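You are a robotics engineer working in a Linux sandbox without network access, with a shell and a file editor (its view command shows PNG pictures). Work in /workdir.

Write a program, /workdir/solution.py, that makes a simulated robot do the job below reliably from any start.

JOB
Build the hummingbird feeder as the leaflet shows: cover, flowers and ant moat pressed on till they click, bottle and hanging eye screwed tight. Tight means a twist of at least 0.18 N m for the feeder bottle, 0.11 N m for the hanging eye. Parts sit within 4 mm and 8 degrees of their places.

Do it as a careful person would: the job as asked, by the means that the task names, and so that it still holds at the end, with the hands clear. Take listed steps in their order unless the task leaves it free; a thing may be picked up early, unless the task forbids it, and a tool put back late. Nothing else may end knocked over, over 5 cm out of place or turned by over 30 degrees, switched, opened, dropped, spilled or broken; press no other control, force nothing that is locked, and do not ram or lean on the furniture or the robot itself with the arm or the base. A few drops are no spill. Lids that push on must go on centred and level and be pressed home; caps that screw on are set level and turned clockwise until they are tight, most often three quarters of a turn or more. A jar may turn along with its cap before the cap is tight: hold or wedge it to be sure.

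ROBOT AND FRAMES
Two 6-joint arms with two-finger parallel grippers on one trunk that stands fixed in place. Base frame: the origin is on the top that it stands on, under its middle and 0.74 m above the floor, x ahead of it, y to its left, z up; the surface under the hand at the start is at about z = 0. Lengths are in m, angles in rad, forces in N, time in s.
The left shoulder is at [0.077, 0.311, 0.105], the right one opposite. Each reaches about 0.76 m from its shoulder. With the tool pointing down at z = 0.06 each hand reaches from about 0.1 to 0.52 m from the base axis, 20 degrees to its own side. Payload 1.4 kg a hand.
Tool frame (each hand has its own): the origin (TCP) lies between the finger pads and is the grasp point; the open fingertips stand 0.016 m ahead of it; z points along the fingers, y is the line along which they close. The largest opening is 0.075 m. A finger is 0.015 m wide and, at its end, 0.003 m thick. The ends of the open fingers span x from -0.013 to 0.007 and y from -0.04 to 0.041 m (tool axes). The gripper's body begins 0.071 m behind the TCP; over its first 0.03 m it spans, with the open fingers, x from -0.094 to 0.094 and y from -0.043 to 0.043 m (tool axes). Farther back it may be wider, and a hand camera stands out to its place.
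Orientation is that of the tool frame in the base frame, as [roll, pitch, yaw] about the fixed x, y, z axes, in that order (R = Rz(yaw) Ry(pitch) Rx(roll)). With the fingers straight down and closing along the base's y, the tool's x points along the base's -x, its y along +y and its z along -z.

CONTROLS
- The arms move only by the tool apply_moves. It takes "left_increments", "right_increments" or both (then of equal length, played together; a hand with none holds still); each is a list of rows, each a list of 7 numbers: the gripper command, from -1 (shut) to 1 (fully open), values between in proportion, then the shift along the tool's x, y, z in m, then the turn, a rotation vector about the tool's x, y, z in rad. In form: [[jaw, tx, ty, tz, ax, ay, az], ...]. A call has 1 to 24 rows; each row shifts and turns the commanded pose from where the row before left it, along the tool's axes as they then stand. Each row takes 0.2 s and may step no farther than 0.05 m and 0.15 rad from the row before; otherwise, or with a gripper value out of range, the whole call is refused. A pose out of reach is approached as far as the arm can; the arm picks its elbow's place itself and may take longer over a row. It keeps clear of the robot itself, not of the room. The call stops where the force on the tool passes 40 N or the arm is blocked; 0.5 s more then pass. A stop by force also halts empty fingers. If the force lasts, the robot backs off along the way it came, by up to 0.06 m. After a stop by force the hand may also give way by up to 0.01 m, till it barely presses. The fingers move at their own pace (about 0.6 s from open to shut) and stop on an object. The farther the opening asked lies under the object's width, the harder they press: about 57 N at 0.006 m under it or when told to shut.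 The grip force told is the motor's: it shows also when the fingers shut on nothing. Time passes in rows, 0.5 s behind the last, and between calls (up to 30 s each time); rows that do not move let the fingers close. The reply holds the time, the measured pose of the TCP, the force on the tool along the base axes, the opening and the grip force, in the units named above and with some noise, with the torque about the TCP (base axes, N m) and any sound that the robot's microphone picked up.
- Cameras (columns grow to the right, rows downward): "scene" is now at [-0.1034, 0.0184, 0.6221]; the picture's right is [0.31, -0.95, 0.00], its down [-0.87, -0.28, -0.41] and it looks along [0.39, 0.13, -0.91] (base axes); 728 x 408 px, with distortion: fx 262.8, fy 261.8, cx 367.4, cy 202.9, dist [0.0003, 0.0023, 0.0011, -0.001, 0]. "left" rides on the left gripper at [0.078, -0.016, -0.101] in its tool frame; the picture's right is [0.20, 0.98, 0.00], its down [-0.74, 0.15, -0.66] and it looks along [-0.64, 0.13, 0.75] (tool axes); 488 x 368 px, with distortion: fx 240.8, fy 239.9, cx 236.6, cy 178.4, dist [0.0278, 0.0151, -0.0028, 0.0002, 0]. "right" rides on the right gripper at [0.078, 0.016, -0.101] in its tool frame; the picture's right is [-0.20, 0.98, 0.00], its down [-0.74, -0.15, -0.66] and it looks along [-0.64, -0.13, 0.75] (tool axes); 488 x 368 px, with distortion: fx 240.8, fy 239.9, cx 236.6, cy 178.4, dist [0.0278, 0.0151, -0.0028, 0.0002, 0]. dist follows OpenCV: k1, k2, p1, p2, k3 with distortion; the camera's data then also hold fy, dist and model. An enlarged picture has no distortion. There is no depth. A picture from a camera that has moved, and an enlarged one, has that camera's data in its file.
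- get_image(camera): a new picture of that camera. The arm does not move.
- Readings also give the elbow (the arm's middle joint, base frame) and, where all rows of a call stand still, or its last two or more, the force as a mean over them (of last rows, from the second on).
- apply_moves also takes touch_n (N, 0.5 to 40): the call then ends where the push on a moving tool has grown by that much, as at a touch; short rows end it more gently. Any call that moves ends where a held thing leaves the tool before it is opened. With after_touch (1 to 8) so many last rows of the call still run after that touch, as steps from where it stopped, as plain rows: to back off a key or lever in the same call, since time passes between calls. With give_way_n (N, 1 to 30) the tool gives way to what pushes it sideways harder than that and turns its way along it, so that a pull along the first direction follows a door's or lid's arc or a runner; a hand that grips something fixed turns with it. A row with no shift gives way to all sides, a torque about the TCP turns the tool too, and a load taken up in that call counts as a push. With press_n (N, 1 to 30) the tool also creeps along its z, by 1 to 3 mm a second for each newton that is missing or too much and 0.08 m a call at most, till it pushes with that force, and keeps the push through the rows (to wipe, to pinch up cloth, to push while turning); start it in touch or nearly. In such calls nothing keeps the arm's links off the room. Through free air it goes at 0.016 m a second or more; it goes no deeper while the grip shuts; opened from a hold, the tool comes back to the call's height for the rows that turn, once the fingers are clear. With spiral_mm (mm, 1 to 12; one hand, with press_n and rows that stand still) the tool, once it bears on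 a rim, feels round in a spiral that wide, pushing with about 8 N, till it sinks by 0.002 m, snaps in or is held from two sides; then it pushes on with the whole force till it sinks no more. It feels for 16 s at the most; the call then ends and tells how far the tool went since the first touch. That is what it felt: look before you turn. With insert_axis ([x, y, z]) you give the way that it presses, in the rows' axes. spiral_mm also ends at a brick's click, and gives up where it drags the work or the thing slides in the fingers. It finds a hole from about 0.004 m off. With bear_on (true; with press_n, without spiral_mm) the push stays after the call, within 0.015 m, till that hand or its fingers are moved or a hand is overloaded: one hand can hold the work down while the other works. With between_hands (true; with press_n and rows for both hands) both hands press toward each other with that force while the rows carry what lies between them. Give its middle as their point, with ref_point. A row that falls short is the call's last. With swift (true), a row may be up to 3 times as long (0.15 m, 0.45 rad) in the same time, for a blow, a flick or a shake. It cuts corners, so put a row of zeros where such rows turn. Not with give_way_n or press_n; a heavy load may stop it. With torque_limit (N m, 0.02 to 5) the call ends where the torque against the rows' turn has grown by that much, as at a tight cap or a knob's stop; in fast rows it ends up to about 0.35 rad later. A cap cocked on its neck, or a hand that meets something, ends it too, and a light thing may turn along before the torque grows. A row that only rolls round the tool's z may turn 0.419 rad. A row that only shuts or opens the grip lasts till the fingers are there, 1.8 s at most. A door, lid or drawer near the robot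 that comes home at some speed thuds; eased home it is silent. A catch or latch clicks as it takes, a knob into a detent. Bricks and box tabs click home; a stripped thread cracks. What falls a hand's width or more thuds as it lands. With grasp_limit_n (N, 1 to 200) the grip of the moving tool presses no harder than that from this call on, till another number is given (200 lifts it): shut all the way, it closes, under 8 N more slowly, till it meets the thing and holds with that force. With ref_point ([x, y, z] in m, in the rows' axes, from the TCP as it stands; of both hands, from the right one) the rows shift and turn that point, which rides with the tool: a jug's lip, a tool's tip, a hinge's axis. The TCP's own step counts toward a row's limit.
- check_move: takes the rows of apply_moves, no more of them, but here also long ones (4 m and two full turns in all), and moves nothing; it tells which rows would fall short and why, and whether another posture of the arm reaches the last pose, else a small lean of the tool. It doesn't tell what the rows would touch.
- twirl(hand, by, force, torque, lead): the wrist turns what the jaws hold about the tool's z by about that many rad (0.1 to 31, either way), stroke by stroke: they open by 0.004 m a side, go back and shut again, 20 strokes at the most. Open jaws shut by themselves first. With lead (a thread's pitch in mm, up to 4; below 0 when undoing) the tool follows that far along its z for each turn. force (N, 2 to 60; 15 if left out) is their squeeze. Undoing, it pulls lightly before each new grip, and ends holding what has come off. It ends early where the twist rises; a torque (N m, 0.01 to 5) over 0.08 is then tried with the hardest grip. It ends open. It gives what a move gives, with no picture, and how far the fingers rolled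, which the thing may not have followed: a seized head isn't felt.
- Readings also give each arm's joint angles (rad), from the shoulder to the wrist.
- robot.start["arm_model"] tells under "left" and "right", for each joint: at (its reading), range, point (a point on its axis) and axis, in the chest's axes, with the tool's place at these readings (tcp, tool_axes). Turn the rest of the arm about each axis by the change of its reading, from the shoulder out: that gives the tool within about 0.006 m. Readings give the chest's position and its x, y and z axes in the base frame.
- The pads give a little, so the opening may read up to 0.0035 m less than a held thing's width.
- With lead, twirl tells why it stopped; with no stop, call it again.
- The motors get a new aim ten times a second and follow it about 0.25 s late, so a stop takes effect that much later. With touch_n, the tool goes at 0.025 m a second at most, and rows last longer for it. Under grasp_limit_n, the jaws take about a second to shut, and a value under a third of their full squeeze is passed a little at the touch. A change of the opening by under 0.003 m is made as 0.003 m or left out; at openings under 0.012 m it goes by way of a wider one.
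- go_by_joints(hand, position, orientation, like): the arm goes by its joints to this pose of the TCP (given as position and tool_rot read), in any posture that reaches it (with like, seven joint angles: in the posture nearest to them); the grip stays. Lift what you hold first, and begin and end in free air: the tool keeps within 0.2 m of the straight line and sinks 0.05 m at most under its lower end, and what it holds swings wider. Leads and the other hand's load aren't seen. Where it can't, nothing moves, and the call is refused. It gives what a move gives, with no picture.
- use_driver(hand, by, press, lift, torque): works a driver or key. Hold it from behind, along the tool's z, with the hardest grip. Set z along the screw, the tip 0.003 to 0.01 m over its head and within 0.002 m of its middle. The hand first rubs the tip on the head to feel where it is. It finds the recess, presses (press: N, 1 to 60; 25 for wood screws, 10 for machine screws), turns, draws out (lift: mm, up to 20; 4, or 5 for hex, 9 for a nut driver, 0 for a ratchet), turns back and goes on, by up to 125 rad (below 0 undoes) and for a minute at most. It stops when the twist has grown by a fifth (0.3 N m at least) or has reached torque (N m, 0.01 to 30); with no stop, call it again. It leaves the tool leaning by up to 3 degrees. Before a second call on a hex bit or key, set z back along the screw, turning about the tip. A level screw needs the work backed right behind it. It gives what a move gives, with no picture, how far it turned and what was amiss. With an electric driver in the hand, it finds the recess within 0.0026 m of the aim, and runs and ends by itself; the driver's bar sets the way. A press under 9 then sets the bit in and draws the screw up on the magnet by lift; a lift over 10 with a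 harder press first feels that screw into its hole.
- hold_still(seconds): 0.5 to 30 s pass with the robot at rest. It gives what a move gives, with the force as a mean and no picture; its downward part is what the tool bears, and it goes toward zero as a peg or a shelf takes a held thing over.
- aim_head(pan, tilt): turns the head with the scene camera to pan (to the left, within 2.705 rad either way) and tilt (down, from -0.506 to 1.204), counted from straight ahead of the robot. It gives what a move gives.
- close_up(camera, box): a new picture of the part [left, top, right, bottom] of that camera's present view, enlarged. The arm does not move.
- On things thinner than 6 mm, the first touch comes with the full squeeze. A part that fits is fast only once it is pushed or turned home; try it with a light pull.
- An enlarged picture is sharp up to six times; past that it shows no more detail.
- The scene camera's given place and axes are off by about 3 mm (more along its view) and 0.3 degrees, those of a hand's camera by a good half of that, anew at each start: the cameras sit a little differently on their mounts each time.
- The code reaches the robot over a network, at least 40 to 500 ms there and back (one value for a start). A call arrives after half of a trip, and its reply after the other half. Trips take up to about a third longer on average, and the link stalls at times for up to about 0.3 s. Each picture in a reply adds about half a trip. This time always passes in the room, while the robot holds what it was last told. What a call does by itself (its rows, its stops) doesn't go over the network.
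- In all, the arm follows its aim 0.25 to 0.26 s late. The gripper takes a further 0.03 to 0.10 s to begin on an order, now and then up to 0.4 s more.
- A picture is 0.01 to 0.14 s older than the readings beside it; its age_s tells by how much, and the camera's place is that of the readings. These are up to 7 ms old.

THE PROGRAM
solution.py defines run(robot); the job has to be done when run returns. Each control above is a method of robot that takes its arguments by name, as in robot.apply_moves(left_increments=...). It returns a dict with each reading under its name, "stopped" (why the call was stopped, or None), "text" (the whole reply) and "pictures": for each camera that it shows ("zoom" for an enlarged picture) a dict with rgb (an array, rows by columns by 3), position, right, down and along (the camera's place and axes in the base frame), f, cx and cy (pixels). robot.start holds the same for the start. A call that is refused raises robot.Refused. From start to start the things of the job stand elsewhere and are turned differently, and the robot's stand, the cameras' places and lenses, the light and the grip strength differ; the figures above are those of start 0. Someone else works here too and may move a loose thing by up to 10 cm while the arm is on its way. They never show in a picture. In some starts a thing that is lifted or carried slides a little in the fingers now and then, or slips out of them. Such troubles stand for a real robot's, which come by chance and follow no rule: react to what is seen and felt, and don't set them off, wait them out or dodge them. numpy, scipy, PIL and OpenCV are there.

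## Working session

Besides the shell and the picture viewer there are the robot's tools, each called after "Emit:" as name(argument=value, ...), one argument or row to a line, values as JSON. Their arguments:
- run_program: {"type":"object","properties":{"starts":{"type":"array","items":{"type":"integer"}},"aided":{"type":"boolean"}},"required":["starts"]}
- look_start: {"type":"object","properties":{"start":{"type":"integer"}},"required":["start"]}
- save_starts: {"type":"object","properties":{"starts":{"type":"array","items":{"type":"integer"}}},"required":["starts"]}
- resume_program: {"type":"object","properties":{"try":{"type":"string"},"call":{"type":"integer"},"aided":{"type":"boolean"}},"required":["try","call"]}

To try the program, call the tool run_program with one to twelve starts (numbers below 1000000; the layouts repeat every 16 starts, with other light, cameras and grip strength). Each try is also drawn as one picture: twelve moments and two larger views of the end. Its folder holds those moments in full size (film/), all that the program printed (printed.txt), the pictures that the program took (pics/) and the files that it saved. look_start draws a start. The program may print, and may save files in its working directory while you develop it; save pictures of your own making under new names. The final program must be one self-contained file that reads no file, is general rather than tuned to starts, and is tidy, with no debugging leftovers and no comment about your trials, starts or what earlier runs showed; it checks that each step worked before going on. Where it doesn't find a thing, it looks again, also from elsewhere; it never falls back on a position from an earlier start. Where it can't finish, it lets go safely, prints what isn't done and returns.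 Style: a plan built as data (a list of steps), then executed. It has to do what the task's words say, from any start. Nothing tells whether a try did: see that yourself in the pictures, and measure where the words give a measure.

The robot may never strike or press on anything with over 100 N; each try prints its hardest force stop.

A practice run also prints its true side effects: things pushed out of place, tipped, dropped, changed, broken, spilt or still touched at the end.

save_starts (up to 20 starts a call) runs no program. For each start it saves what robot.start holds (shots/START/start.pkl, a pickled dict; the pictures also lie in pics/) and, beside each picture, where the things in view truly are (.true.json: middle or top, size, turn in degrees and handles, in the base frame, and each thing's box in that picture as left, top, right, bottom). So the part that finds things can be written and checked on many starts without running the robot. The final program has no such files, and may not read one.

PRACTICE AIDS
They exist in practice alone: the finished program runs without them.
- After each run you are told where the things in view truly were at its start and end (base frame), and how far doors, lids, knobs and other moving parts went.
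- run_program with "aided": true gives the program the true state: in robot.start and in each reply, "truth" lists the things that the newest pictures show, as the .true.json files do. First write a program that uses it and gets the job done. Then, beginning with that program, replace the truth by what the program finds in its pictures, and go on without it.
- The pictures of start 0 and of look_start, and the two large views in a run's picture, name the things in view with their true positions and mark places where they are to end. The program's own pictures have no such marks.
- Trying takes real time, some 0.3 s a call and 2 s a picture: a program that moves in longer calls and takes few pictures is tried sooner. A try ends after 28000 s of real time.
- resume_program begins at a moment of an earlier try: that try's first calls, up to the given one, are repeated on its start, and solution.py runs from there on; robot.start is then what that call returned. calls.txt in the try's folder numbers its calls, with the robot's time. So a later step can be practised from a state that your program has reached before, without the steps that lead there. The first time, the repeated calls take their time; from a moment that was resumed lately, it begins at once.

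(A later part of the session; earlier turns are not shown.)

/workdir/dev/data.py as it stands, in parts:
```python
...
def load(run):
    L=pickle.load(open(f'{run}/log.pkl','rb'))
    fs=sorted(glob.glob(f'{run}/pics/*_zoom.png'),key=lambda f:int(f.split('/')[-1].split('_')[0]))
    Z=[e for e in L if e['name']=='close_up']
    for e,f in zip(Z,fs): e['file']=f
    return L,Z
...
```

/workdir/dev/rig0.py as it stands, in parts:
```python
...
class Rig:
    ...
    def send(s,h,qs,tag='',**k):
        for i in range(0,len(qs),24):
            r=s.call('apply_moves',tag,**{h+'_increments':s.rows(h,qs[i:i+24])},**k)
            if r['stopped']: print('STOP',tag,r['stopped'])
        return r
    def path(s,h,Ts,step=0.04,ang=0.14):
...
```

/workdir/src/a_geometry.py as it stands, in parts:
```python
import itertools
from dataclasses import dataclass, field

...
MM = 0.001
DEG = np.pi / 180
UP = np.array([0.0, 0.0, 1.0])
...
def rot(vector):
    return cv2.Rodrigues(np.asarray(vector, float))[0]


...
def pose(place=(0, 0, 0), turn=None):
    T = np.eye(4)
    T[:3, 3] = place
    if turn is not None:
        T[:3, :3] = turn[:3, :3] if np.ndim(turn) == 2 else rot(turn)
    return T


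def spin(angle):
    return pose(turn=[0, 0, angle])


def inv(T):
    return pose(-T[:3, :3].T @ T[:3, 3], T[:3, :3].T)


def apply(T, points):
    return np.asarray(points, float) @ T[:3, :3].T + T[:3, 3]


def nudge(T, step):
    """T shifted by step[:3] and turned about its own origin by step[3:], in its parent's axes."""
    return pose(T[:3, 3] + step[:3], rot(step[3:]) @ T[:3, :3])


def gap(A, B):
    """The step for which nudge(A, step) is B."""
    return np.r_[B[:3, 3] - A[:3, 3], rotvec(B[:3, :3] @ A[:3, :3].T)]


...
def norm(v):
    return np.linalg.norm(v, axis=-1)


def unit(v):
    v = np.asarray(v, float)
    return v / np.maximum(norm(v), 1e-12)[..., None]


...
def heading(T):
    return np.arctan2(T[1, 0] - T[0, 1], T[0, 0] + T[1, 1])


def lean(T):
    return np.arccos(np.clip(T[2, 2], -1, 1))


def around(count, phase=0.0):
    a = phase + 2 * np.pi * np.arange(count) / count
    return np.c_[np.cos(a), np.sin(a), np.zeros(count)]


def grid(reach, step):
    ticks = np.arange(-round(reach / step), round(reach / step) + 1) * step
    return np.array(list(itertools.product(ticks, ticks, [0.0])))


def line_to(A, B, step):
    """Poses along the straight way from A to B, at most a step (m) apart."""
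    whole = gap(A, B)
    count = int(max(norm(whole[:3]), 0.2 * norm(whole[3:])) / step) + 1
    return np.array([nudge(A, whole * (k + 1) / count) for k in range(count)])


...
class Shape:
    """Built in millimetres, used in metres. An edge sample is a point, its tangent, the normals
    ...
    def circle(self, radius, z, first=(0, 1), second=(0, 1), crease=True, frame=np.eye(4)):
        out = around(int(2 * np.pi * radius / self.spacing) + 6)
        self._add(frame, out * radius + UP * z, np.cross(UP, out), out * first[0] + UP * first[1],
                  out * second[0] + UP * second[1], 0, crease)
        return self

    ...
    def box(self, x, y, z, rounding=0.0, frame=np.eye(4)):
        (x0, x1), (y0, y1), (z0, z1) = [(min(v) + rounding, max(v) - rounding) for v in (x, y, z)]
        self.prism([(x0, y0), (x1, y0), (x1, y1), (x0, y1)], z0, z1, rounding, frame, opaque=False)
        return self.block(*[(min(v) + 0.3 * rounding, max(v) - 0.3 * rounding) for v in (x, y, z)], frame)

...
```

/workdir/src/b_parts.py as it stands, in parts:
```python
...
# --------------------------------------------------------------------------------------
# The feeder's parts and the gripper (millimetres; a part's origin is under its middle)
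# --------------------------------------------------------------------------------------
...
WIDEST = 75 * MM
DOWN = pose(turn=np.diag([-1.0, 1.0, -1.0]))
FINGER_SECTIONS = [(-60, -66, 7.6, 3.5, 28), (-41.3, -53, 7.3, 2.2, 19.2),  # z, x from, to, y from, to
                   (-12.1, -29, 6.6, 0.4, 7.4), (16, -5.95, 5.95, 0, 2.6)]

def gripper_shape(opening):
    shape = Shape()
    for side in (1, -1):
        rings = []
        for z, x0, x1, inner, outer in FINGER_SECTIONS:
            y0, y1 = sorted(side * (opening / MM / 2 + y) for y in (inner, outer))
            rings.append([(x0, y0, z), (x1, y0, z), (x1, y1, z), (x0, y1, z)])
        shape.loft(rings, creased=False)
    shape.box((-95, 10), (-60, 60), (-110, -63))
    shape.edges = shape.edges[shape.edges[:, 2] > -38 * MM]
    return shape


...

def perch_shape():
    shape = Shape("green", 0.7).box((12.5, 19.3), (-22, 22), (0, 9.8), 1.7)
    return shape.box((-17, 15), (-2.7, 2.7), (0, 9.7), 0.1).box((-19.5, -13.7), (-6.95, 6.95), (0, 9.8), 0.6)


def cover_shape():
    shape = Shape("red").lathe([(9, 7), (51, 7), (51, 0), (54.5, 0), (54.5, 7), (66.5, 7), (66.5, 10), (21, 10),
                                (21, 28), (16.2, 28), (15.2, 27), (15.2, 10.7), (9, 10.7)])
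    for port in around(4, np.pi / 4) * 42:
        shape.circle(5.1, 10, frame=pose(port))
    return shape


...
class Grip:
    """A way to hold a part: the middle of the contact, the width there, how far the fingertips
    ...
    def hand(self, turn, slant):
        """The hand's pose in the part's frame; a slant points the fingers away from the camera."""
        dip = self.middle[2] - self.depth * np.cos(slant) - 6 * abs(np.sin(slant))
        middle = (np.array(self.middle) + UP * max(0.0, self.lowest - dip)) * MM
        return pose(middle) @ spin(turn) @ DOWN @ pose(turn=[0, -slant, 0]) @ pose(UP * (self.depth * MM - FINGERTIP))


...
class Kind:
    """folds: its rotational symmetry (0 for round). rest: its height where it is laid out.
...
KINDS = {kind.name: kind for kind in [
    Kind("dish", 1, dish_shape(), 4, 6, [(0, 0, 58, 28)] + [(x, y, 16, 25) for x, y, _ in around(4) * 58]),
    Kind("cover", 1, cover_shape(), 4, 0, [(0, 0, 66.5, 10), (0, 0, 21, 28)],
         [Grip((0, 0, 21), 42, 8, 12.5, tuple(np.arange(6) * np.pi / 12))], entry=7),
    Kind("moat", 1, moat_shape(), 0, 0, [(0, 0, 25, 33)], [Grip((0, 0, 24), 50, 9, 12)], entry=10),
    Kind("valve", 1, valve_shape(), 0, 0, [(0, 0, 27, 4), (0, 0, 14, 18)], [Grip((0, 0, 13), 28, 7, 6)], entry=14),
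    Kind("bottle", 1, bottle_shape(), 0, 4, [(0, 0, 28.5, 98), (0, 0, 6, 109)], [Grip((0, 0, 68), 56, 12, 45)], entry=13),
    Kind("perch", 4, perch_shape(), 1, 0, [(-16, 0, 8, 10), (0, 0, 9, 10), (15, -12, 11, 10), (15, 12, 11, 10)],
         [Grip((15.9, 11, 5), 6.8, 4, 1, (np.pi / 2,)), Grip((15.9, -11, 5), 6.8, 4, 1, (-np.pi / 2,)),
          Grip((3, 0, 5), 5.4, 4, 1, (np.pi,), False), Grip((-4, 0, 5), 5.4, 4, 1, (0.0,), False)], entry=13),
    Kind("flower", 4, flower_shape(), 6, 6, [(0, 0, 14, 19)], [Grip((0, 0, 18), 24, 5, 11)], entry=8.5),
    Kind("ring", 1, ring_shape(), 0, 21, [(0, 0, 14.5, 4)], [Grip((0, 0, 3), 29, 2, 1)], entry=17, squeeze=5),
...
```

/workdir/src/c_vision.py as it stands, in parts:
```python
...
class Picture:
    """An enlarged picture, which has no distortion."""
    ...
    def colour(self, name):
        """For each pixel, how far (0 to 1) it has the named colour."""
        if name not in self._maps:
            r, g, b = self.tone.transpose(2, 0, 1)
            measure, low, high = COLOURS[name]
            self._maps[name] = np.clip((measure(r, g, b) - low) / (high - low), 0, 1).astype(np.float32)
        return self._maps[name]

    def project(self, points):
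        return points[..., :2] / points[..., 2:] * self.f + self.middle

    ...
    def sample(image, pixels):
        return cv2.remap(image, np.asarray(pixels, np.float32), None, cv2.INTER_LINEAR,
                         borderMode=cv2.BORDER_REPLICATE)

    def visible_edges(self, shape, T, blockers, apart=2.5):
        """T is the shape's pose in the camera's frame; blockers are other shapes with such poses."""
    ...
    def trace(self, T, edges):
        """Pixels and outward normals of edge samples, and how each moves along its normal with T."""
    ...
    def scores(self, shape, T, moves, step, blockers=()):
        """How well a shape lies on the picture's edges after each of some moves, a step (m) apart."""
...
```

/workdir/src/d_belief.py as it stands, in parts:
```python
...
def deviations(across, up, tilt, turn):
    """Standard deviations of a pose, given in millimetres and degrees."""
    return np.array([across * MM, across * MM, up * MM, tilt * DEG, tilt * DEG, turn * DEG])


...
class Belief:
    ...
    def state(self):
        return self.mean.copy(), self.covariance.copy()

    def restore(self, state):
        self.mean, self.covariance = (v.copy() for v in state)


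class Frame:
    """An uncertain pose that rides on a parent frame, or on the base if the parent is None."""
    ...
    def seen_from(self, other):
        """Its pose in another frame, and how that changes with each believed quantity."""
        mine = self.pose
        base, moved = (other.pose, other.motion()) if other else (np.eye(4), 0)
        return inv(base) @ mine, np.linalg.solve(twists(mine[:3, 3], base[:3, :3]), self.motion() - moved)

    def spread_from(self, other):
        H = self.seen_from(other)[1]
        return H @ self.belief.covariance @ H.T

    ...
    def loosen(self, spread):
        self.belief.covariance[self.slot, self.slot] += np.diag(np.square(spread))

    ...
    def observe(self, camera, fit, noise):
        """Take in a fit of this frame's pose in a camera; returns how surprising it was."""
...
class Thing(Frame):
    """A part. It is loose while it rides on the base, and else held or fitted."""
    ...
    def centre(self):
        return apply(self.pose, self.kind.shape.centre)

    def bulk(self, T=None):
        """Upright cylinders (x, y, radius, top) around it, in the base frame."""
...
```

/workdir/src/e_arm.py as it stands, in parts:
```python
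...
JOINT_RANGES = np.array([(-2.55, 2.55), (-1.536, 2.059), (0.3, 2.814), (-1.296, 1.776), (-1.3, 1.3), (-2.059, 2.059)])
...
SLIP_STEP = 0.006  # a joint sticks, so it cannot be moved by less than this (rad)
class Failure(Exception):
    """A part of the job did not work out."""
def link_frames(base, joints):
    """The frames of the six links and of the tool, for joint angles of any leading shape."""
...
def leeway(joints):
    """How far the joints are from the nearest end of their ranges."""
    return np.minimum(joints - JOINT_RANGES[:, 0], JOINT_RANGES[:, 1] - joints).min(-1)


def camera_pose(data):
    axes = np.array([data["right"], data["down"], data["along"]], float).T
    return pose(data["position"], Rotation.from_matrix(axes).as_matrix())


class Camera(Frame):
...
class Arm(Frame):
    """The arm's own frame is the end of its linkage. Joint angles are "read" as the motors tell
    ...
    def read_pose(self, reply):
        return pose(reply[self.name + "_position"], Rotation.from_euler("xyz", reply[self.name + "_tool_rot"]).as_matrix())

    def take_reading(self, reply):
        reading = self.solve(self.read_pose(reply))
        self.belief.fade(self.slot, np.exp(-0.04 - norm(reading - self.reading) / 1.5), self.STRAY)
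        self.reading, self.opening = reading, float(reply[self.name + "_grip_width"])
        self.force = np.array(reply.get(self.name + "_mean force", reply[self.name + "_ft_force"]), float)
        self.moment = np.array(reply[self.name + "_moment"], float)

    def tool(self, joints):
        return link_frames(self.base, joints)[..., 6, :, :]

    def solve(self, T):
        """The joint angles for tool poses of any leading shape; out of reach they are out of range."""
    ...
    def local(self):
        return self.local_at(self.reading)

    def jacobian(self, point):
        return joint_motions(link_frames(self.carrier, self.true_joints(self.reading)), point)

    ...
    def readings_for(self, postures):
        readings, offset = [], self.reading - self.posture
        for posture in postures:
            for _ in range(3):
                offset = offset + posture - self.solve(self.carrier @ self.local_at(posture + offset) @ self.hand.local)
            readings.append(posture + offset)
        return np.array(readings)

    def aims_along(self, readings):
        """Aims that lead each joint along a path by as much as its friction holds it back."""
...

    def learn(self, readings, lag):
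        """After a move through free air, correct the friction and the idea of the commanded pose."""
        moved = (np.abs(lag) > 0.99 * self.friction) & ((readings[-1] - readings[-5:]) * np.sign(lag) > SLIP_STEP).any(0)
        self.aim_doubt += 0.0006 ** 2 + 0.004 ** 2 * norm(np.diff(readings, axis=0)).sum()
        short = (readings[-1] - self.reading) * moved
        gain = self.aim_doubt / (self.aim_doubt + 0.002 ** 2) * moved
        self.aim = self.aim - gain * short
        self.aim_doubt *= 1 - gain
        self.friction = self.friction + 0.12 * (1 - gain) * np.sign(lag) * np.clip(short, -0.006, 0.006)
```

```bash
cd /workdir && python3 - <<'E'
s=open('src/b_parts.py').read()
old=s[s.index('def perch_shape'):s.index('def cover_shape')]
s=s.replace(old,'''def perch_shape():
    shape = Shape("green", 0.7).box((29.1, 35.9), (-22, 22), (0, 9.8), 1.7)
    return shape.box((0, 31.5), (-2.7, 2.7), (0, 9.7), 0.1).box((-2.9, 2.9), (-6.95, 6.95), (0, 9.8), 0.6)


''')
old=s[s.index('    Kind("perch"'):s.index('    Kind("flower"')]
s=s.replace(old,'''    Kind("perch", 4, perch_shape(), 1, 0, [(0, 0, 8, 10), (17, 0, 8, 10), (32, -12, 10, 10), (32, 12, 10, 10)],
         [Grip((32.5, 11, 5), 6.8, 4, 1, (np.pi / 2,)), Grip((32.5, -11, 5), 6.8, 4, 1, (-np.pi / 2,)),
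          Grip((19.5, 0, 5), 5.4, 4, 1, (np.pi,), False), Grip((12.5, 0, 5), 5.4, 4, 1, (0.0,), False)], entry=13),
''')
s=s.replace("a part's origin is under its middle","a part's origin is the middle of its lower mating end")
open('src/b_parts.py','w').write(s)
s=open('src/e_arm.py').read()
s=s.replace("def learn(self, readings, lag):","def learn(self, readings, lag, expected):").replace("short = (readings[-1] - self.reading) * moved","short = (expected - self.reading) * moved")
open('src/e_arm.py','w').write(s)
E
cat > src/f_sight.py <<'E'
from e_arm import *  # BUILD


# --------------------------------------------------------------------------------------
# Looking: finding the parts and measuring where they are
# --------------------------------------------------------------------------------------

SURE = 0.55  # the share of a shape's edges that a picture must bear out
PATCH = 0.1
PATCHES = [np.array([x, y, 0]) for x in (0.08, 0.28, 0.48, 0.68) for y in (-0.4, -0.2, 0.0, 0.2, 0.4, 0.6)]


class Sight:
    def __init__(self, robot):
        self.robot = robot
        self.random = np.random.default_rng(0)
        self.belief = Belief()
        self.arms = [Arm(self.belief, name, robot.start) for name in ("left", "right")]
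        self.things = [Thing(self.belief, kind) for kind in KINDS.values() for _ in range(kind.count)]
        data = robot.start["pictures"]["scene"]
        head = Frame(self.belief, None, camera_pose(data), np.zeros(6))
        self.scene = Camera(self.belief, head, np.eye(4), deviations(3, 5, 0.3, 0.3), "scene", data)

    def all(self, name):
        return [thing for thing in self.things if thing.name == name]

    def snap(self, camera, points):
        data = self.robot.close_up(camera=camera.name, box=camera.box(points))["pictures"]["zoom"]
        if camera is self.scene:
            camera.parent.nominal = camera_pose(data)
        return Picture(data)

    def snap_thing(self, camera, thing):
        margin = 3 * MM + 2.5 * np.sqrt(np.trace(thing.spread_from(camera)[:2, :2]) / 2)
        points = apply(thing.pose, thing.kind.shape.edges[::5, :3])
        return self.snap(camera, np.vstack([points + way for way in around(4) @ camera.pose[:3, :3].T * margin]))

    def blockers(self, camera, thing):
        back = inv(camera.pose)
        others = [(other.kind.shape, back @ other.pose) for other in self.things if other.found and other is not thing]
        return others + [(gripper_shape(round(arm.opening, 4)), back @ arm.hand.pose) for arm in self.arms]

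    def best_fit(self, picture, shape, expected, spread, blockers, tries):
        """The best of several fits that begin at different likely poses."""
        reach = 3 * np.sqrt(np.linalg.eigvalsh(spread[:2, :2])[1])
        wide = 2 * spread + np.diag(deviations(0.3, 0.5, 0.3, 0.3) ** 2)
        close = reach * picture.f / expected[2, 3] < 12
        best = picture.fit(shape, expected, wide, blockers, 0.0 if close else reach)
        for _ in range(tries):
            if best.support > 0.8:
                break
            start = nudge(expected, self.random.multivariate_normal(np.zeros(6), wide / 2))
            fit = picture.fit(shape, expected, wide, blockers, 1.3 * reach + MM, start)
            fit = picture.fit(shape, expected, wide, blockers, start=fit.pose)
            if np.abs(gap(fit.pose, best.pose)[:3]).max() < 0.3 * MM and fit.support > SURE:
                return fit
            best = max(best, fit, key=lambda f: f.support * f.count ** 0.3)
        return best

    def take_in(self, picture, camera, frame, shape, fit):
        """Update the belief with a fit; one that comes as a surprise means that the thing has moved."""
        sight, pixel = fit.pose[:3, 3], fit.pose[2, 3] / picture.f
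        coarse = 0.3 * pixel / shape.radius
        noise = np.diag([0.3 * pixel] * 3 + [1.5 * coarse] * 3) ** 2
        noise[:3, :3] += np.outer(sight, sight) * coarse ** 2
        before = self.belief.state()
        surprise = frame.observe(camera, fit, noise)
        if surprise > 30:
            self.belief.restore(before)
            frame.loosen(deviations(1, 1, 1, 1) * np.sqrt(surprise / 30))
            frame.observe(camera, fit, noise)
        return surprise

    def look(self, camera, thing, tries=3):
        """Measure a thing where it is expected; tells whether it was seen there."""
        picture = self.snap_thing(camera, thing)
        expected, spread = thing.seen_from(camera)[0], thing.spread_from(camera)
        fit = self.best_fit(picture, thing.kind.shape, expected, spread, self.blockers(camera, thing), tries)
        seen = fit.support > SURE and fit.count > 30
        surprise = 0  # DEV
        if seen:
            surprise = self.take_in(picture, camera, thing, thing.kind.shape, fit)
        DEV.looked(self, picture, camera, thing, expected, fit, surprise)  # DEV
        return seen

    def look_around(self, camera, thing):
        """As look, but also for a thing that has shifted or tipped a little."""
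        if self.look(camera, thing):
            return True
        before = self.belief.state()
        for spread in (deviations(2, 2, 4, 4), deviations(6, 5, 12, 12)):
            thing.loosen(spread)
            if self.look(camera, thing, tries=8):
                return True
        self.belief.restore(before)
        return False

    def look_at_fingers(self, arm):
        """Measure how the camera sits on its hand."""
        shape = gripper_shape(round(arm.opening, 4))
        picture = self.snap(arm.camera, apply(arm.hand.pose, shape.edges[:, :3] + UP * 10 * MM))
        fit = self.best_fit(picture, shape, inv(arm.camera.local), arm.hand.spread_from(arm.camera), (), 4)
        if fit.support > 0.7:
            self.take_in(picture, arm.camera, arm.hand, shape, fit)
        DEV.note("fingers", arm.name, fit.support, self.belief.mean[arm.camera.slot] / MM)  # DEV
        return fit.support > 0.7

    def candidates(self, picture, kind, middle, reach, step, turn_step):
        """Scores and poses at which a kind of thing may stand upright near a place in the scene picture."""
        back, places = inv(self.scene.pose), grid(reach, step)
        T = pose([*middle[:2], kind.rest * MM])
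        if kind.shape.edges[:, 14].all():
            width = int(2 * kind.shape.radius * picture.f / (back @ T)[2, 3]) + 1
            share = cv2.blur(picture.colour(kind.shape.colour), (width, width))
            middles = picture.project(apply(back @ T, places + UP * kind.shape.centre[2]))
            places = places[picture.sample(share, middles[None])[0] > 0.08]
        found = []
        for turn in np.arange(0, 2 * np.pi / kind.folds - 1e-6, turn_step) if kind.folds else [0.0]:
            if len(places):
                turned = T @ spin(turn) @ pose(-kind.shape.centre * [1, 1, 0])
                score = picture.scores(kind.shape, back @ turned, places @ back[:3, :3].T, step)
                for _ in range(kind.count + 1):
                    best = score.argmax()
                    found.append((score[best], pose(places[best]) @ turned))
                    score = np.where(norm(places - places[best]) < kind.shape.radius, 0, score)
        return sorted(found, key=lambda item: -item[0])

    def confirm(self, thing, place, spread):
        """Look closely whether a thing stands at a place in the scene picture; returns picture and fit."""
        kind = thing.kind
        picture = self.snap(self.scene, place + around(8) @ self.scene.pose[:3, :3].T * (kind.shape.radius + 15 * MM))
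        fits = []
        for _, T in self.candidates(picture, kind, place, 8 * MM, MM, 7.5 * DEG)[:3]:
            thing.place(None, T, spread)
            fits.append((picture.fit(kind.shape, thing.seen_from(self.scene)[0], thing.spread_from(self.scene),
                                     self.blockers(self.scene, thing)), T))
        return picture, max(fits, key=lambda item: item[0].support, default=None)

    def search(self, spread):
        """Search the table with the scene camera for every thing that is not found."""
        wanted = [kind for kind in KINDS.values() if any(not thing.found for thing in self.all(kind.name))]
        found = {kind.name: [] for kind in wanted}
        for middle in PATCHES:
            picture = self.snap(self.scene, middle + around(8) * (PATCH + 0.09))
            for kind in wanted:
                found[kind.name] += self.candidates(picture, kind, middle, PATCH, 2.5 * MM, 15 * DEG)
        for kind in wanted:
            tried = []
            for score, T in sorted(found[kind.name], key=lambda item: -item[0]):
                missing = [thing for thing in self.all(kind.name) if not thing.found]
                if not missing or score < 0.12 or len(tried) > kind.count + 5:
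                    break
                place = apply(T, kind.shape.centre)
                taken = tried + [thing.centre for thing in self.things if thing.found]
                if all(norm((place - other)[:2]) > 20 * MM for other in taken):
                    tried.append(place)
                    picture, best = self.confirm(missing[0], place, spread)
                    DEV.note("candidate", kind.name, score, place / MM, best and best[0].support, best and best[0].count)  # DEV
                    if best and best[0].support > SURE:
                        missing[0].place(None, best[1], spread)
                        missing[0].found = True
                        self.take_in(picture, self.scene, missing[0], kind.shape, best[0])
E
cat > src/g_motion.py <<'E'
from f_sight import *  # BUILD


# --------------------------------------------------------------------------------------
# Moving: keeping clear of things, travelling, and fine alignment
# --------------------------------------------------------------------------------------

HEAD_POLE = [(0, 0, 0.06, 0.04), (-0.01, 0, 0.045, 0.8), (-0.06, 0, 0.045, 0.8)]
LOW_THINGS = 25 * MM  # the jig and the parts board are lower than this
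PARKED = np.array([0.0, 0.35, 1.25, 1.05, 0.0, 0.0])


def hand_spheres(arm, opening):
    """Spheres (x, y, z, radius) that make up a hand, in its own frame."""
    sections, spheres = np.array(FINGER_SECTIONS), []
    for z in (14, 8, 0, -11, -24, -40, -56):
        x0, x1, inner, outer = [np.interp(z, sections[:, 0], column) for column in sections.T[1:]]
        radius = max(2.0, (outer - inner) / 2)
        spheres += [(x, side * (opening / MM / 2 + (inner + outer) / 2), z, radius)
                    for x in np.linspace(x0 + radius, x1 - radius, 3) for side in (1, -1)]
    spheres += [(x, y * (12 + opening / MM / 2), -84, 24) for x in (-76, -44, -12) for y in (-1, 0, 1)]
    spheres += [(-44, 0, z, 42) for z in (-125, -165, -200)]
    lens = arm.camera.nominal[:3, 3] / MM
    spheres += [(*(lens + (8, 0, -10)), 22), (50, lens[1], -125, 12), (20, lens[1], -140, 12)]
    return np.array(spheres) * MM


def distances(spheres, cylinders):
    """The least distance of each set of spheres from upright cylinders that stand on the table."""
    aside = np.hypot(*(spheres[..., None, k] - cylinders[:, k] for k in (0, 1))) - cylinders[:, 2]
    above = spheres[..., None, 2] - cylinders[:, 3]
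    apart = np.where((aside > 0) & (above > 0), np.hypot(aside, above), np.maximum(aside, above))
    return (apart.min(-1) - spheres[..., 3]).min(-1)


def carried(frames, spheres):
    """Spheres given in a frame, in the base frame for each pose of it."""
    centres = spheres[:, :3] @ np.swapaxes(frames[..., :3, :3], -1, -2) + frames[..., None, :3, 3]
    return np.concatenate([centres, np.broadcast_to(spheres[:, 3:], centres[..., :1].shape)], -1)


class Motion(Sight):
    def link_spheres(self, frames):
        along = np.array([(0, 0, z, 0.04) for z in (0.0, 0.06, 0.12, 0.19, 0.255)])
        return np.concatenate([carried(frames[..., link, :, :], along) for link in (1, 2)], -2)

    def obstacles(self, arm, without=()):
        cylinders = [HEAD_POLE] + [[(*other.base[:2, 3], 0.055, 0.15)] for other in self.arms]
        cylinders += [thing.bulk() for thing in self.things
                      if thing.found and thing is not arm.load and thing not in without]
        return np.vstack(cylinders)

    def clearance(self, arm, postures, opening, cylinders, floor=0.0, load=None):
        """For each posture, the least distance of the hand and its load from everything else."""
        frames, spheres = link_frames(arm.base, postures), hand_spheres(arm, opening)
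        if load:
            points = load.kind.shape.edges[:, :3]
            points = points[np.unique(np.round(points / 0.012), axis=0, return_index=True)[1]]
            spheres = np.vstack([spheres, np.c_[apply(load.local, points), np.full(len(points), 2 * MM)]])
        spheres, upper_arm = carried(frames[:, 6], spheres), self.link_spheres(frames)[:, :5]
        bulky = spheres[:, spheres[0, :, 3] > 0.02]
        from_self = norm(bulky[:, :, None, :3] - upper_arm[:, None, :, :3]) - bulky[:, :, None, 3] - 0.04
        return np.min([distances(spheres, cylinders), (spheres[..., 2] - spheres[..., 3]).min(1) - floor,
                       from_self.min((1, 2))], 0)

    def route(self, arm, goal):
        """Corner postures of a way to a goal that keeps clear of everything."""
        other = self.arms[arm is self.arms[0]]
        frames = link_frames(other.base, other.posture)
        x, y, z, radius = np.vstack([self.link_spheres(frames), carried(frames[6], hand_spheres(other, WIDEST))[::4]]).T
        cylinders = np.vstack([self.obstacles(arm), np.c_[x, y, radius + 0.02, z + radius]])
        start = arm.posture
        ends = self.clearance(arm, np.array([start, goal]), arm.opening, cylinders, LOW_THINGS, arm.load)

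        def cost(corners):
            legs = list(zip(corners, corners[1:]))
            postures = np.vstack([np.linspace(a, b, int(np.abs(b - a).max() / 0.05) + 2) for a, b in legs])
            places = arm.tool(postures)[:, :3, 3]
            wanted = np.min([end - MM + 0.2 * norm(places - place) for end, place in zip(ends, places[[0, -1]])], 0)
            lack = np.minimum(wanted, 0.025) - self.clearance(arm, postures, arm.opening, cylinders, LOW_THINGS, arm.load)
            return max(0.0, lack.max())

        corners = np.array([start, goal])
        lack = cost(corners)
        if lack:
            corners = np.linspace(start, goal, 4)
        for attempt in range(300):
            if not lack:
                return corners
            changed = corners.copy()
            changed[1:-1] += self.random.normal([0, -0.7, -0.3, 0, 0, 0], 0.6, (2, 6)) * self.random.choice([0.05, 0.12, 0.3])
            changed[1:-1] = np.clip(changed[1:-1], JOINT_RANGES[:, 0] + 0.1, JOINT_RANGES[:, 1] - 0.1)
            lack, corners = min((lack, corners), (cost(changed), changed), key=lambda item: item[0])
        if lack > 0.012:
            raise Failure(f"the {arm.name} arm has no clear way")
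        return corners

    def play(self, arm, aims, **options):
        """Send aims to the robot; tells whether the call was stopped."""
        rows = arm.rows(aims)
        for first in range(0, len(rows), 24):
            reply = self.robot.apply_moves(**{arm.name + "_increments": rows[first:first + 24]}, **options)
            arm.take_reading(reply)
            DEV.played(self, arm, reply)  # DEV
            if reply["stopped"]:
                arm.aim, arm.aim_doubt = arm.reading.copy(), np.full(6, 0.02 ** 2)
                return True
        return False

    def follow(self, arm, readings, free=True):
        """Move along a path of joint readings, then ease off so that the arm comes to rest."""
        aims, lag = arm.aims_along(readings)
        start = arm.reading
        if self.play(arm, aims + [aims[-1], aims[-1], aims[-1] - 0.4 * lag]):
            raise Failure(f"the {arm.name} arm was stopped on its way")
        DEV.note("  follow", arm.name, (aims[-1] - lag - arm.reading) / MM, "B", arm.friction / MM, level=2)  # DEV
        if free:
            arm.learn(np.vstack([start, readings]), lag, aims[-1] - lag)

    def travel(self, arm, goal):
        corners = self.route(arm, goal)
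        lengths = np.cumsum([0] + [max(np.abs(b - a).max(), 3 * norm(gap(arm.tool(a), arm.tool(b))[:3])) + 1e-9
                                   for a, b in zip(corners, corners[1:])])
        count = int(lengths[-1] / 0.1) + 4
        speeds = np.minimum(np.minimum(np.arange(count), np.arange(count)[::-1]) + 0.5, 3)
        along = np.cumsum(speeds) / speeds.sum() * lengths[-1]
        self.follow(arm, arm.readings_for(np.array([np.interp(along, lengths, joint) for joint in corners.T]).T))

    def straight(self, arm, goal, step=6 * MM, free=True):
        """Move the hand along a straight line, as far as the arm can."""
        postures = arm.solve(line_to(arm.hand.pose, goal, step))
        postures = postures[np.cumprod(leeway(postures) > min(0.0, leeway(arm.posture))) > 0]
        if len(postures):
            self.follow(arm, arm.readings_for(postures), free)

    def park(self, arm, swing=1.8):
        """Swing an arm out of the scene camera's view and out of the other arm's way."""
        goal = PARKED + np.eye(6)[0] * swing * np.sign(arm.base[1, 3])
        if np.abs(goal - arm.posture).max() > 0.15:
            self.travel(arm, goal)

    def trim(self, arm, point, error, tolerance, free=True):
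        """Take out a small error of the pose at a point, using the joints that do it most exactly."""
        J = arm.jacobian(point)
        weighted, wanted = J / tolerance[:, None], error / tolerance

        def solution(joints):
            used = weighted * joints
            step = np.linalg.solve(used.T @ used + np.eye(6), used.T @ wanted)
            return np.sum((wanted - used @ step) ** 2) + np.sum((0.0012 * used) ** 2), step

        step = min((solution(np.array(joints)) for joints in itertools.product((0, 1), repeat=6) if any(joints)),
                   key=lambda item: item[0])[1]
        tiny = (np.abs(step) > 1e-6) & (np.abs(step) < SLIP_STEP)
        run_up = np.where(tiny, step + 2 * SLIP_STEP * np.where(np.abs(J[2]) > 0.02, np.sign(J[2]), -np.sign(step)), 0)
        DEV.note("  trim", error[:3] / MM, error[3:] / DEG, "step", step / MM, level=1)  # DEV
        self.follow(arm, arm.reading + np.array([run_up] * 2 * int(tiny.any()) + [step]), free)
E
cat > dev/dev.py <<'E'
"""Development hooks (not part of the final program)."""
import sys,os,pickle,builtins,time,re
os.environ.setdefault('OMP_NUM_THREADS','1')
sys.path[:0]=['/workdir/src','/workdir/dev','/workdir']
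import numpy as np,cv2
from c_vision import *
def fmt(v):
    if isinstance(v,(float,np.floating)): return f'{v:.2f}'
    if isinstance(v,np.ndarray): return '['+' '.join(f'{x:.1f}' for x in v.ravel())+']'
    return str(v)
def overlay(P,items,blockers=(),s=1.5,gain=1.0):
    im=cv2.resize(np.clip(P.rgb[:,:,::-1]*gain,0,255).astype(np.uint8),None,fx=s,fy=s,interpolation=cv2.INTER_CUBIC)
    for i,(sh,T) in enumerate(items):
        e=P.visible_edges(sh,T,[x for j,x in enumerate(items) if j!=i]+list(blockers),4)
        px=(P.project(apply(T,e.points))+0.5)*s-0.5
        for p,l in zip(px,e.outer): cv2.circle(im,(int(p[0]*16),int(p[1]*16)),10,(0,255,255) if l else (255,255,0),-1,cv2.LINE_AA,4)
    return im
KNOWN=re.compile(r'^(time_s|(left|right)_|chest|head pan|(left|right) joints allow)')
class Spy:
    def __init__(s,robot,dev): s._r=robot;s._d=dev;s.start=robot.start;s.Refused=robot.Refused
    def __getattr__(s,name):
        def f(**k):
            r=getattr(s._r,name)(**k);d=s._d;d.n+=1
            if 'time_s' in r:d.t=r['time_s']
            if r.get('truth'): d.truth=r['truth']
            pickle.dump((d.n,name,k,{a:b for a,b in r.items() if a!='pictures'}),d.calls)
            if name!='close_up':
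                x=[l for l in r['text'].split('\n') if l and not KNOWN.match(l) and not l.startswith('truth')]
                if x or r['stopped']: d.note('!!',name,r['stopped'],' | '.join(x)[:400])
            return r
        return f
class Dev:
    n=0;t=0;truth=None;log=None
    def begin(s,robot):
        s.log=open('log.txt','w',buffering=1);s.calls=open('calls.pkl','wb',buffering=0);os.makedirs('fits',exist_ok=True);s.t0=time.time();s.n=0
        s.truth=s.truth0=robot.start.get('truth');return Spy(robot,s)
    def note(s,*a,level=0):
        line=f'{s.n:4d} {s.t:6.1f} '+'.'*level+' '.join(fmt(v) for v in a)
        print(line,file=s.log)
    def say(s,*a): s.note(*a);print(' '.join(fmt(v) for v in a))
    def looked(s,w,P,cam,thing,expected,fit,surprise):
        g=gap(expected,fit.pose)
        s.note('look',cam.name,thing.name,'sup',fit.support,fit.count,'sur',round(surprise),'d',g[:3]/MM,g[3:]/DEG,'at',thing.local[:3,3]/MM,lean(thing.pose)/DEG,level=1)
        if s.log:
            bl=w.blockers(cam,thing)
            cv2.imwrite(f'fits/{s.n:04d}_{thing.name}.jpg',overlay(P,[(thing.kind.shape,fit.pose)],bl))
            back=inv(cam.pose)
            pickle.dump(dict(png=cv2.imencode('.png',P.rgb)[1],f=P.f,middle=P.middle,cam=cam.name,campose=cam.pose,name=thing.name,expected=expected,fit=fit.pose,support=fit.support,held=any(a.load is thing for a in w.arms),
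                others=[(o.name,back@o.pose) for o in w.things if o.found and o is not thing],hands=[(a.opening,back@a.hand.pose) for a in w.arms]),open(f'fits/{s.n:04d}_{thing.name}.pkl','wb'))
    def played(s,w,arm,reply): pass
    def checkpoint(s,w,tag):
        d={k:v for k,v in w.__dict__.items() if k!='robot'};pickle.dump((s.n,d),open(f'cp_{tag}.pkl','wb'));s.note('CHECKPOINT',tag,'call',s.n)
    def resume(s,cls,robot,file):
        n,d=pickle.load(open(file,'rb'));w=cls.__new__(cls);w.__dict__.update(d);w.robot=robot;s.n=n;return w
DEV=builtins.DEV=Dev()
E
sed -i 's/^def gripper_shape(opening):/@lru_cache(maxsize=16)\ndef gripper_shape(opening):/' src/b_parts.py
sed -i 's/^from dataclasses import dataclass, field/from dataclasses import dataclass, field\nfrom functools import lru_cache/' src/a_geometry.py
cat > src/h_setup.py <<'E'
from g_motion import *  # BUILD


# --------------------------------------------------------------------------------------
# Getting to know the table and the arms
# --------------------------------------------------------------------------------------

VIEWPOINTS = [(1.8, 0.25, 1.0), (2.35, 0.5, 0.95), (1.3, -0.1, 1.1)]  # the arms' swing, the head's pan and tilt


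class Survey(Motion):
    def stand_up(self, arm):
        """Raise a hand over everything that may be on the table."""
        T = arm.hand.pose
        outward = np.cross(unit((T - arm.base)[:3, 3] * [1, 1, 0]), UP)
        self.straight(arm, pose([*T[:2, 3], 0.19], rot(0.55 * outward) @ T[:3, :3]), 20 * MM)

    def survey(self, spread):
        """Check every loose thing with the scene camera and search for those that are missing."""
        for thing in self.things:
            thing.unchecked = thing.found and not thing.parent
        for swing, pan, tilt in VIEWPOINTS:
            for arm in self.arms:
                self.park(arm, swing)
            self.robot.aim_head(pan=pan, tilt=tilt)
            self.snap(self.scene, np.array(PATCHES))
            for thing in self.things:
                if thing.unchecked:
                    thing.found, thing.unchecked = self.look(self.scene, thing), False
            if not all(thing.found for thing in self.things):
                self.search(spread)
            if all(thing.found for thing in self.things):
                return

    def viewpoints(self, arm, thing, count):
        """Postures, as unlike each other as may be, from which a hand's camera faces a thing."""
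        turns = self.random.uniform([-0.3, -0.7, -np.pi], [0.3, 0.3, np.pi], (600, 3))
        hands = np.array([pose(thing.centre) @ spin(z) @ DOWN @ pose(turn=[x, y, 0]) @ pose([0.0, 0.0, -0.115])
                          for x, y, z in turns])
        postures = arm.solve(hands)
        postures = postures[leeway(postures) > 0.12]
        if len(postures):
            postures = postures[self.clearance(arm, postures, WIDEST, self.obstacles(arm), LOW_THINGS) > 0.035]
        chosen = [postures[norm(postures[:, 4:]).argmin()]] if len(postures) else []
        while 0 < len(chosen) < min(count, len(postures)):
            apart = norm((postures[:, None] - np.array(chosen)) * [1, 1, 1, 1, 2, 0.6]).min(1)
            chosen.append(postures[apart.argmax()])
        return chosen[:1] + sorted(chosen[1:], key=lambda posture: posture[5])

    def calibrate(self, arm):
        """Learn the errors of an arm's readings by looking at the large parts from several sides."""
        seen = 0
        large = sorted(self.all("dish") + self.all("cover"), key=lambda thing: norm(thing.centre - arm.base[:3, 3]))
        for thing, count in zip(large, (4, 2)):
            for posture in self.viewpoints(arm, thing, count):
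                self.travel(arm, posture)
                self.look_at_fingers(arm)
                seen += self.look(arm.camera, thing, tries=12)
        DEV.note("calibrated", arm.name, self.belief.mean[arm.errors] / MM, self.belief.mean[arm.parent.slot] / MM, self.belief.mean[arm.hand.slot] / MM)  # DEV
        if seen < 3:
            raise Failure(f"the {arm.name} hand's camera could not make out the dish and the cover")
        self.park(arm)
E
cat > solution.py <<'E'
import sys;sys.path.insert(0,'/workdir/dev')
from dev import *
from h_setup import *
def run(robot):
    w=Survey(DEV.begin(robot))
    for arm in w.arms: w.stand_up(arm)
    w.survey(deviations(5,0.5,0.3,8))
    DEV.say('missing',[t.name for t in w.things if not t.found],time.time()-DEV.t0)
    for t in w.things: DEV.note(t.name,t.centre/MM,heading(t.pose)/DEG)
    DEV.checkpoint(w,'survey')
    for arm in w.arms[::-1]: w.calibrate(arm)
    DEV.checkpoint(w,'cal')
    DEV.say(time.time()-DEV.t0)
E
cat > tmp/a.py <<'E'
import sys;sys.path.insert(0,'/workdir/dev')
from dev import *
from h_setup import *
class R: start=pickle.load(open('shots/0/start.pkl','rb'))
w=Survey(R);a=w.arms[0]
print(fmt(a.tool(PARKED)[:3,3]/MM),fmt(a.reading),fmt(gap(a.tool(a.reading),a.read_pose(R.start))/MM))
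t=w.things[0];t.place(None,pose([.288,.15,.006]),deviations(5,.5,.3,8));t.found=True
T,H=t.seen_from(a.camera);x=np.random.randn(len(w.belief.mean))*1e-4;w.belief.mean+=x;print(fmt(gap(T,t.seen_from(a.camera)[0])*1e4),fmt(H@x*1e4),len(x))
t0=time.time();V=w.viewpoints(a,t,4);print(fmt(np.array(V)),time.time()-t0)
t0=time.time();print(fmt(w.route(a,V[0])),time.time()-t0)
t0=time.time();r=a.readings_for(np.linspace(a.posture,V[0],20));print(len(a.rows(a.aims_along(r)[0])),time.time()-t0)
E
time python3 tmp/a.py
```

```text
[497.4 299.9 113.0] [0.6 0.1 1.5 1.5 -0.0 0.6] [-0.0 0.0 0.0 -0.0 0.0 0.0]
[1.3 1.7 -0.3 0.3 2.3 0.8] [1.3 1.7 -0.3 0.3 2.3 0.8] 186
[-0.5 -0.1 1.6 1.4 0.1 0.0 -1.2 -0.3 2.0 1.4 -0.7 -1.8 0.0 -0.3 2.0 1.4 0.7 1.8 -1.1 -0.0 1.7 1.6 -0.3 1.9] 0.039336204528808594
[0.6 0.1 1.5 1.5 -0.0 0.6 -0.5 -0.1 1.6 1.4 0.1 0.0] 0.0043027400970458984
20 0.04014420509338379
real	0m1.755s
user	0m1.497s
sys	0m0.138s
```

```bash
cd /workdir && sed -i 's/^PARKED = .*/PARKED = np.array([0.0, 0.3, 1.02, 1.62, 0.0, 0.0])/; s/swing=1.8/swing=2.0/' src/g_motion.py && sed -i 's/VIEWPOINTS = \[(1.8, 0.25, 1.0), (2.35,/VIEWPOINTS = [(2.0, 0.25, 1.0), (2.42,/' src/h_setup.py
```

```text
(no output)
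```

Emit:
run_program(
  starts=[0],
)

```text
start 0: the program crashed; ended at 179 s after 163 calls; force stops 0; side effects: none; picture: runs/008_start0/film.png
truly, at the start (base frame, m): float valve middle [0.293, 0.004, 0.009], turned -90.0 degrees; perch middle [0.4, -0.011, 0.005], turned 173.0 degrees; perch middle [0.342, -0.076, 0.005], turned 175.0 degrees; perch middle [0.416, -0.151, 0.005], turned -162.0 degrees; perch middle [0.321, -0.217, 0.005], turned 159.0 degrees; sealing ring middle [0.371, 0.363, 0.023], turned -96.0 degrees; feeder cover middle [0.187, -0.142, 0.014], turned -113.0 degrees; flower port middle [0.312, 0.512, 0.016], turned -96.0 degrees; flower port middle [0.306, 0.457, 0.016], turned -96.0 degrees; flower port middle [0.3, 0.403, 0.016], turned -96.0 degrees; flower port middle [0.294, 0.348, 0.016], turned -96.0 degrees; feeder bottle middle [0.384, 0.477, 0.059], turned -96.0 degrees; ant moat middle [0.287, -0.311, 0.017], turned -99.0 degrees; hanging eye middle [0.378, 0.422, 0.026], turned -96.0 degrees; parts board middle [0.349, 0.433, 0.011], turned -96.0 degrees; feeder dish middle [0.288, 0.15, 0.02], turned -90.0 degrees
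truly, at the end (base frame, m): float valve middle [0.293, 0.004, 0.009], turned -90.0 degrees; perch middle [0.4, -0.011, 0.005], turned 173.0 degrees; perch middle [0.342, -0.076, 0.005], turned 175.0 degrees; perch middle [0.416, -0.151, 0.005], turned -162.0 degrees; perch middle [0.321, -0.217, 0.005], turned 159.0 degrees; sealing ring middle [0.371, 0.363, 0.023], turned -96.0 degrees; feeder cover middle [0.187, -0.142, 0.014], turned -113.0 degrees; flower port middle [0.312, 0.512, 0.016], turned -96.0 degrees; flower port middle [0.306, 0.457, 0.016], turned -96.0 degrees; flower port middle [0.3, 0.403, 0.016], turned -96.0 degrees; flower port middle [0.294, 0.348, 0.016], turned -96.0 degrees; feeder bottle middle [0.384, 0.477, 0.059], turned -96.0 degrees; ant moat middle [0.287, -0.311, 0.017], turned -99.0 degrees; hanging eye middle [0.378, 0.422, 0.026], turned -96.0 degrees; feeder dish middle [0.288, 0.15, 0.02], turned -90.0 degrees; parts board middle [0.349, 0.433, 0.011], turned -96.0 degrees
missing ['flower', 'flower'] 141.85
Traceback (most recent call last):
  File "solution.py", line 11, in run
    for arm in w.arms[::-1]: w.calibrate(arm)
                             ~~~~~~~~~~~^^^^^
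  File "/workdir/src/h_setup.py", line 56, in calibrate
    self.travel(arm, posture)
    ~~~~~~~~~~~^^^^^^^^^^^^^^
  File "/workdir/src/g_motion.py", line 127, in travel
    self.follow(arm, arm.readings_for(np.array([np.interp(along, lengths, joint) for joint in corners.T]).T))
    ~~~~~~~~~~~^^^^^^^^^^^^^^^^^^^^^^^^^^^^^^^^^^^^^^^^^^^^^^^^^^^^^^^^^^^^^^^^^^^^^^^^^^^^^^^^^^^^^^^^^^^^^^
  File "/workdir/src/g_motion.py", line 114, in follow
    if self.play(arm, aims + [aims[-1], aims[-1], aims[-1] - 0.4 * lag]):
       ~~~~~~~~~^^^^^^^^^^^^^^^^^^^^^^^^^^^^^^^^^^^^^^^^^^^^^^^^^^^^^^^^
  File "/workdir/src/g_motion.py", line 102, in play
    reply = self.robot.apply_moves(**{arm.name + "_increments": rows[first:first + 24]}, **options)
  File "/workdir/dev/dev.py", line 23, in f
    r=getattr(s._r,name)(**k);d=s._d;d.n+=1
Refused: row 6 steps farther than a row can; nothing moved
```

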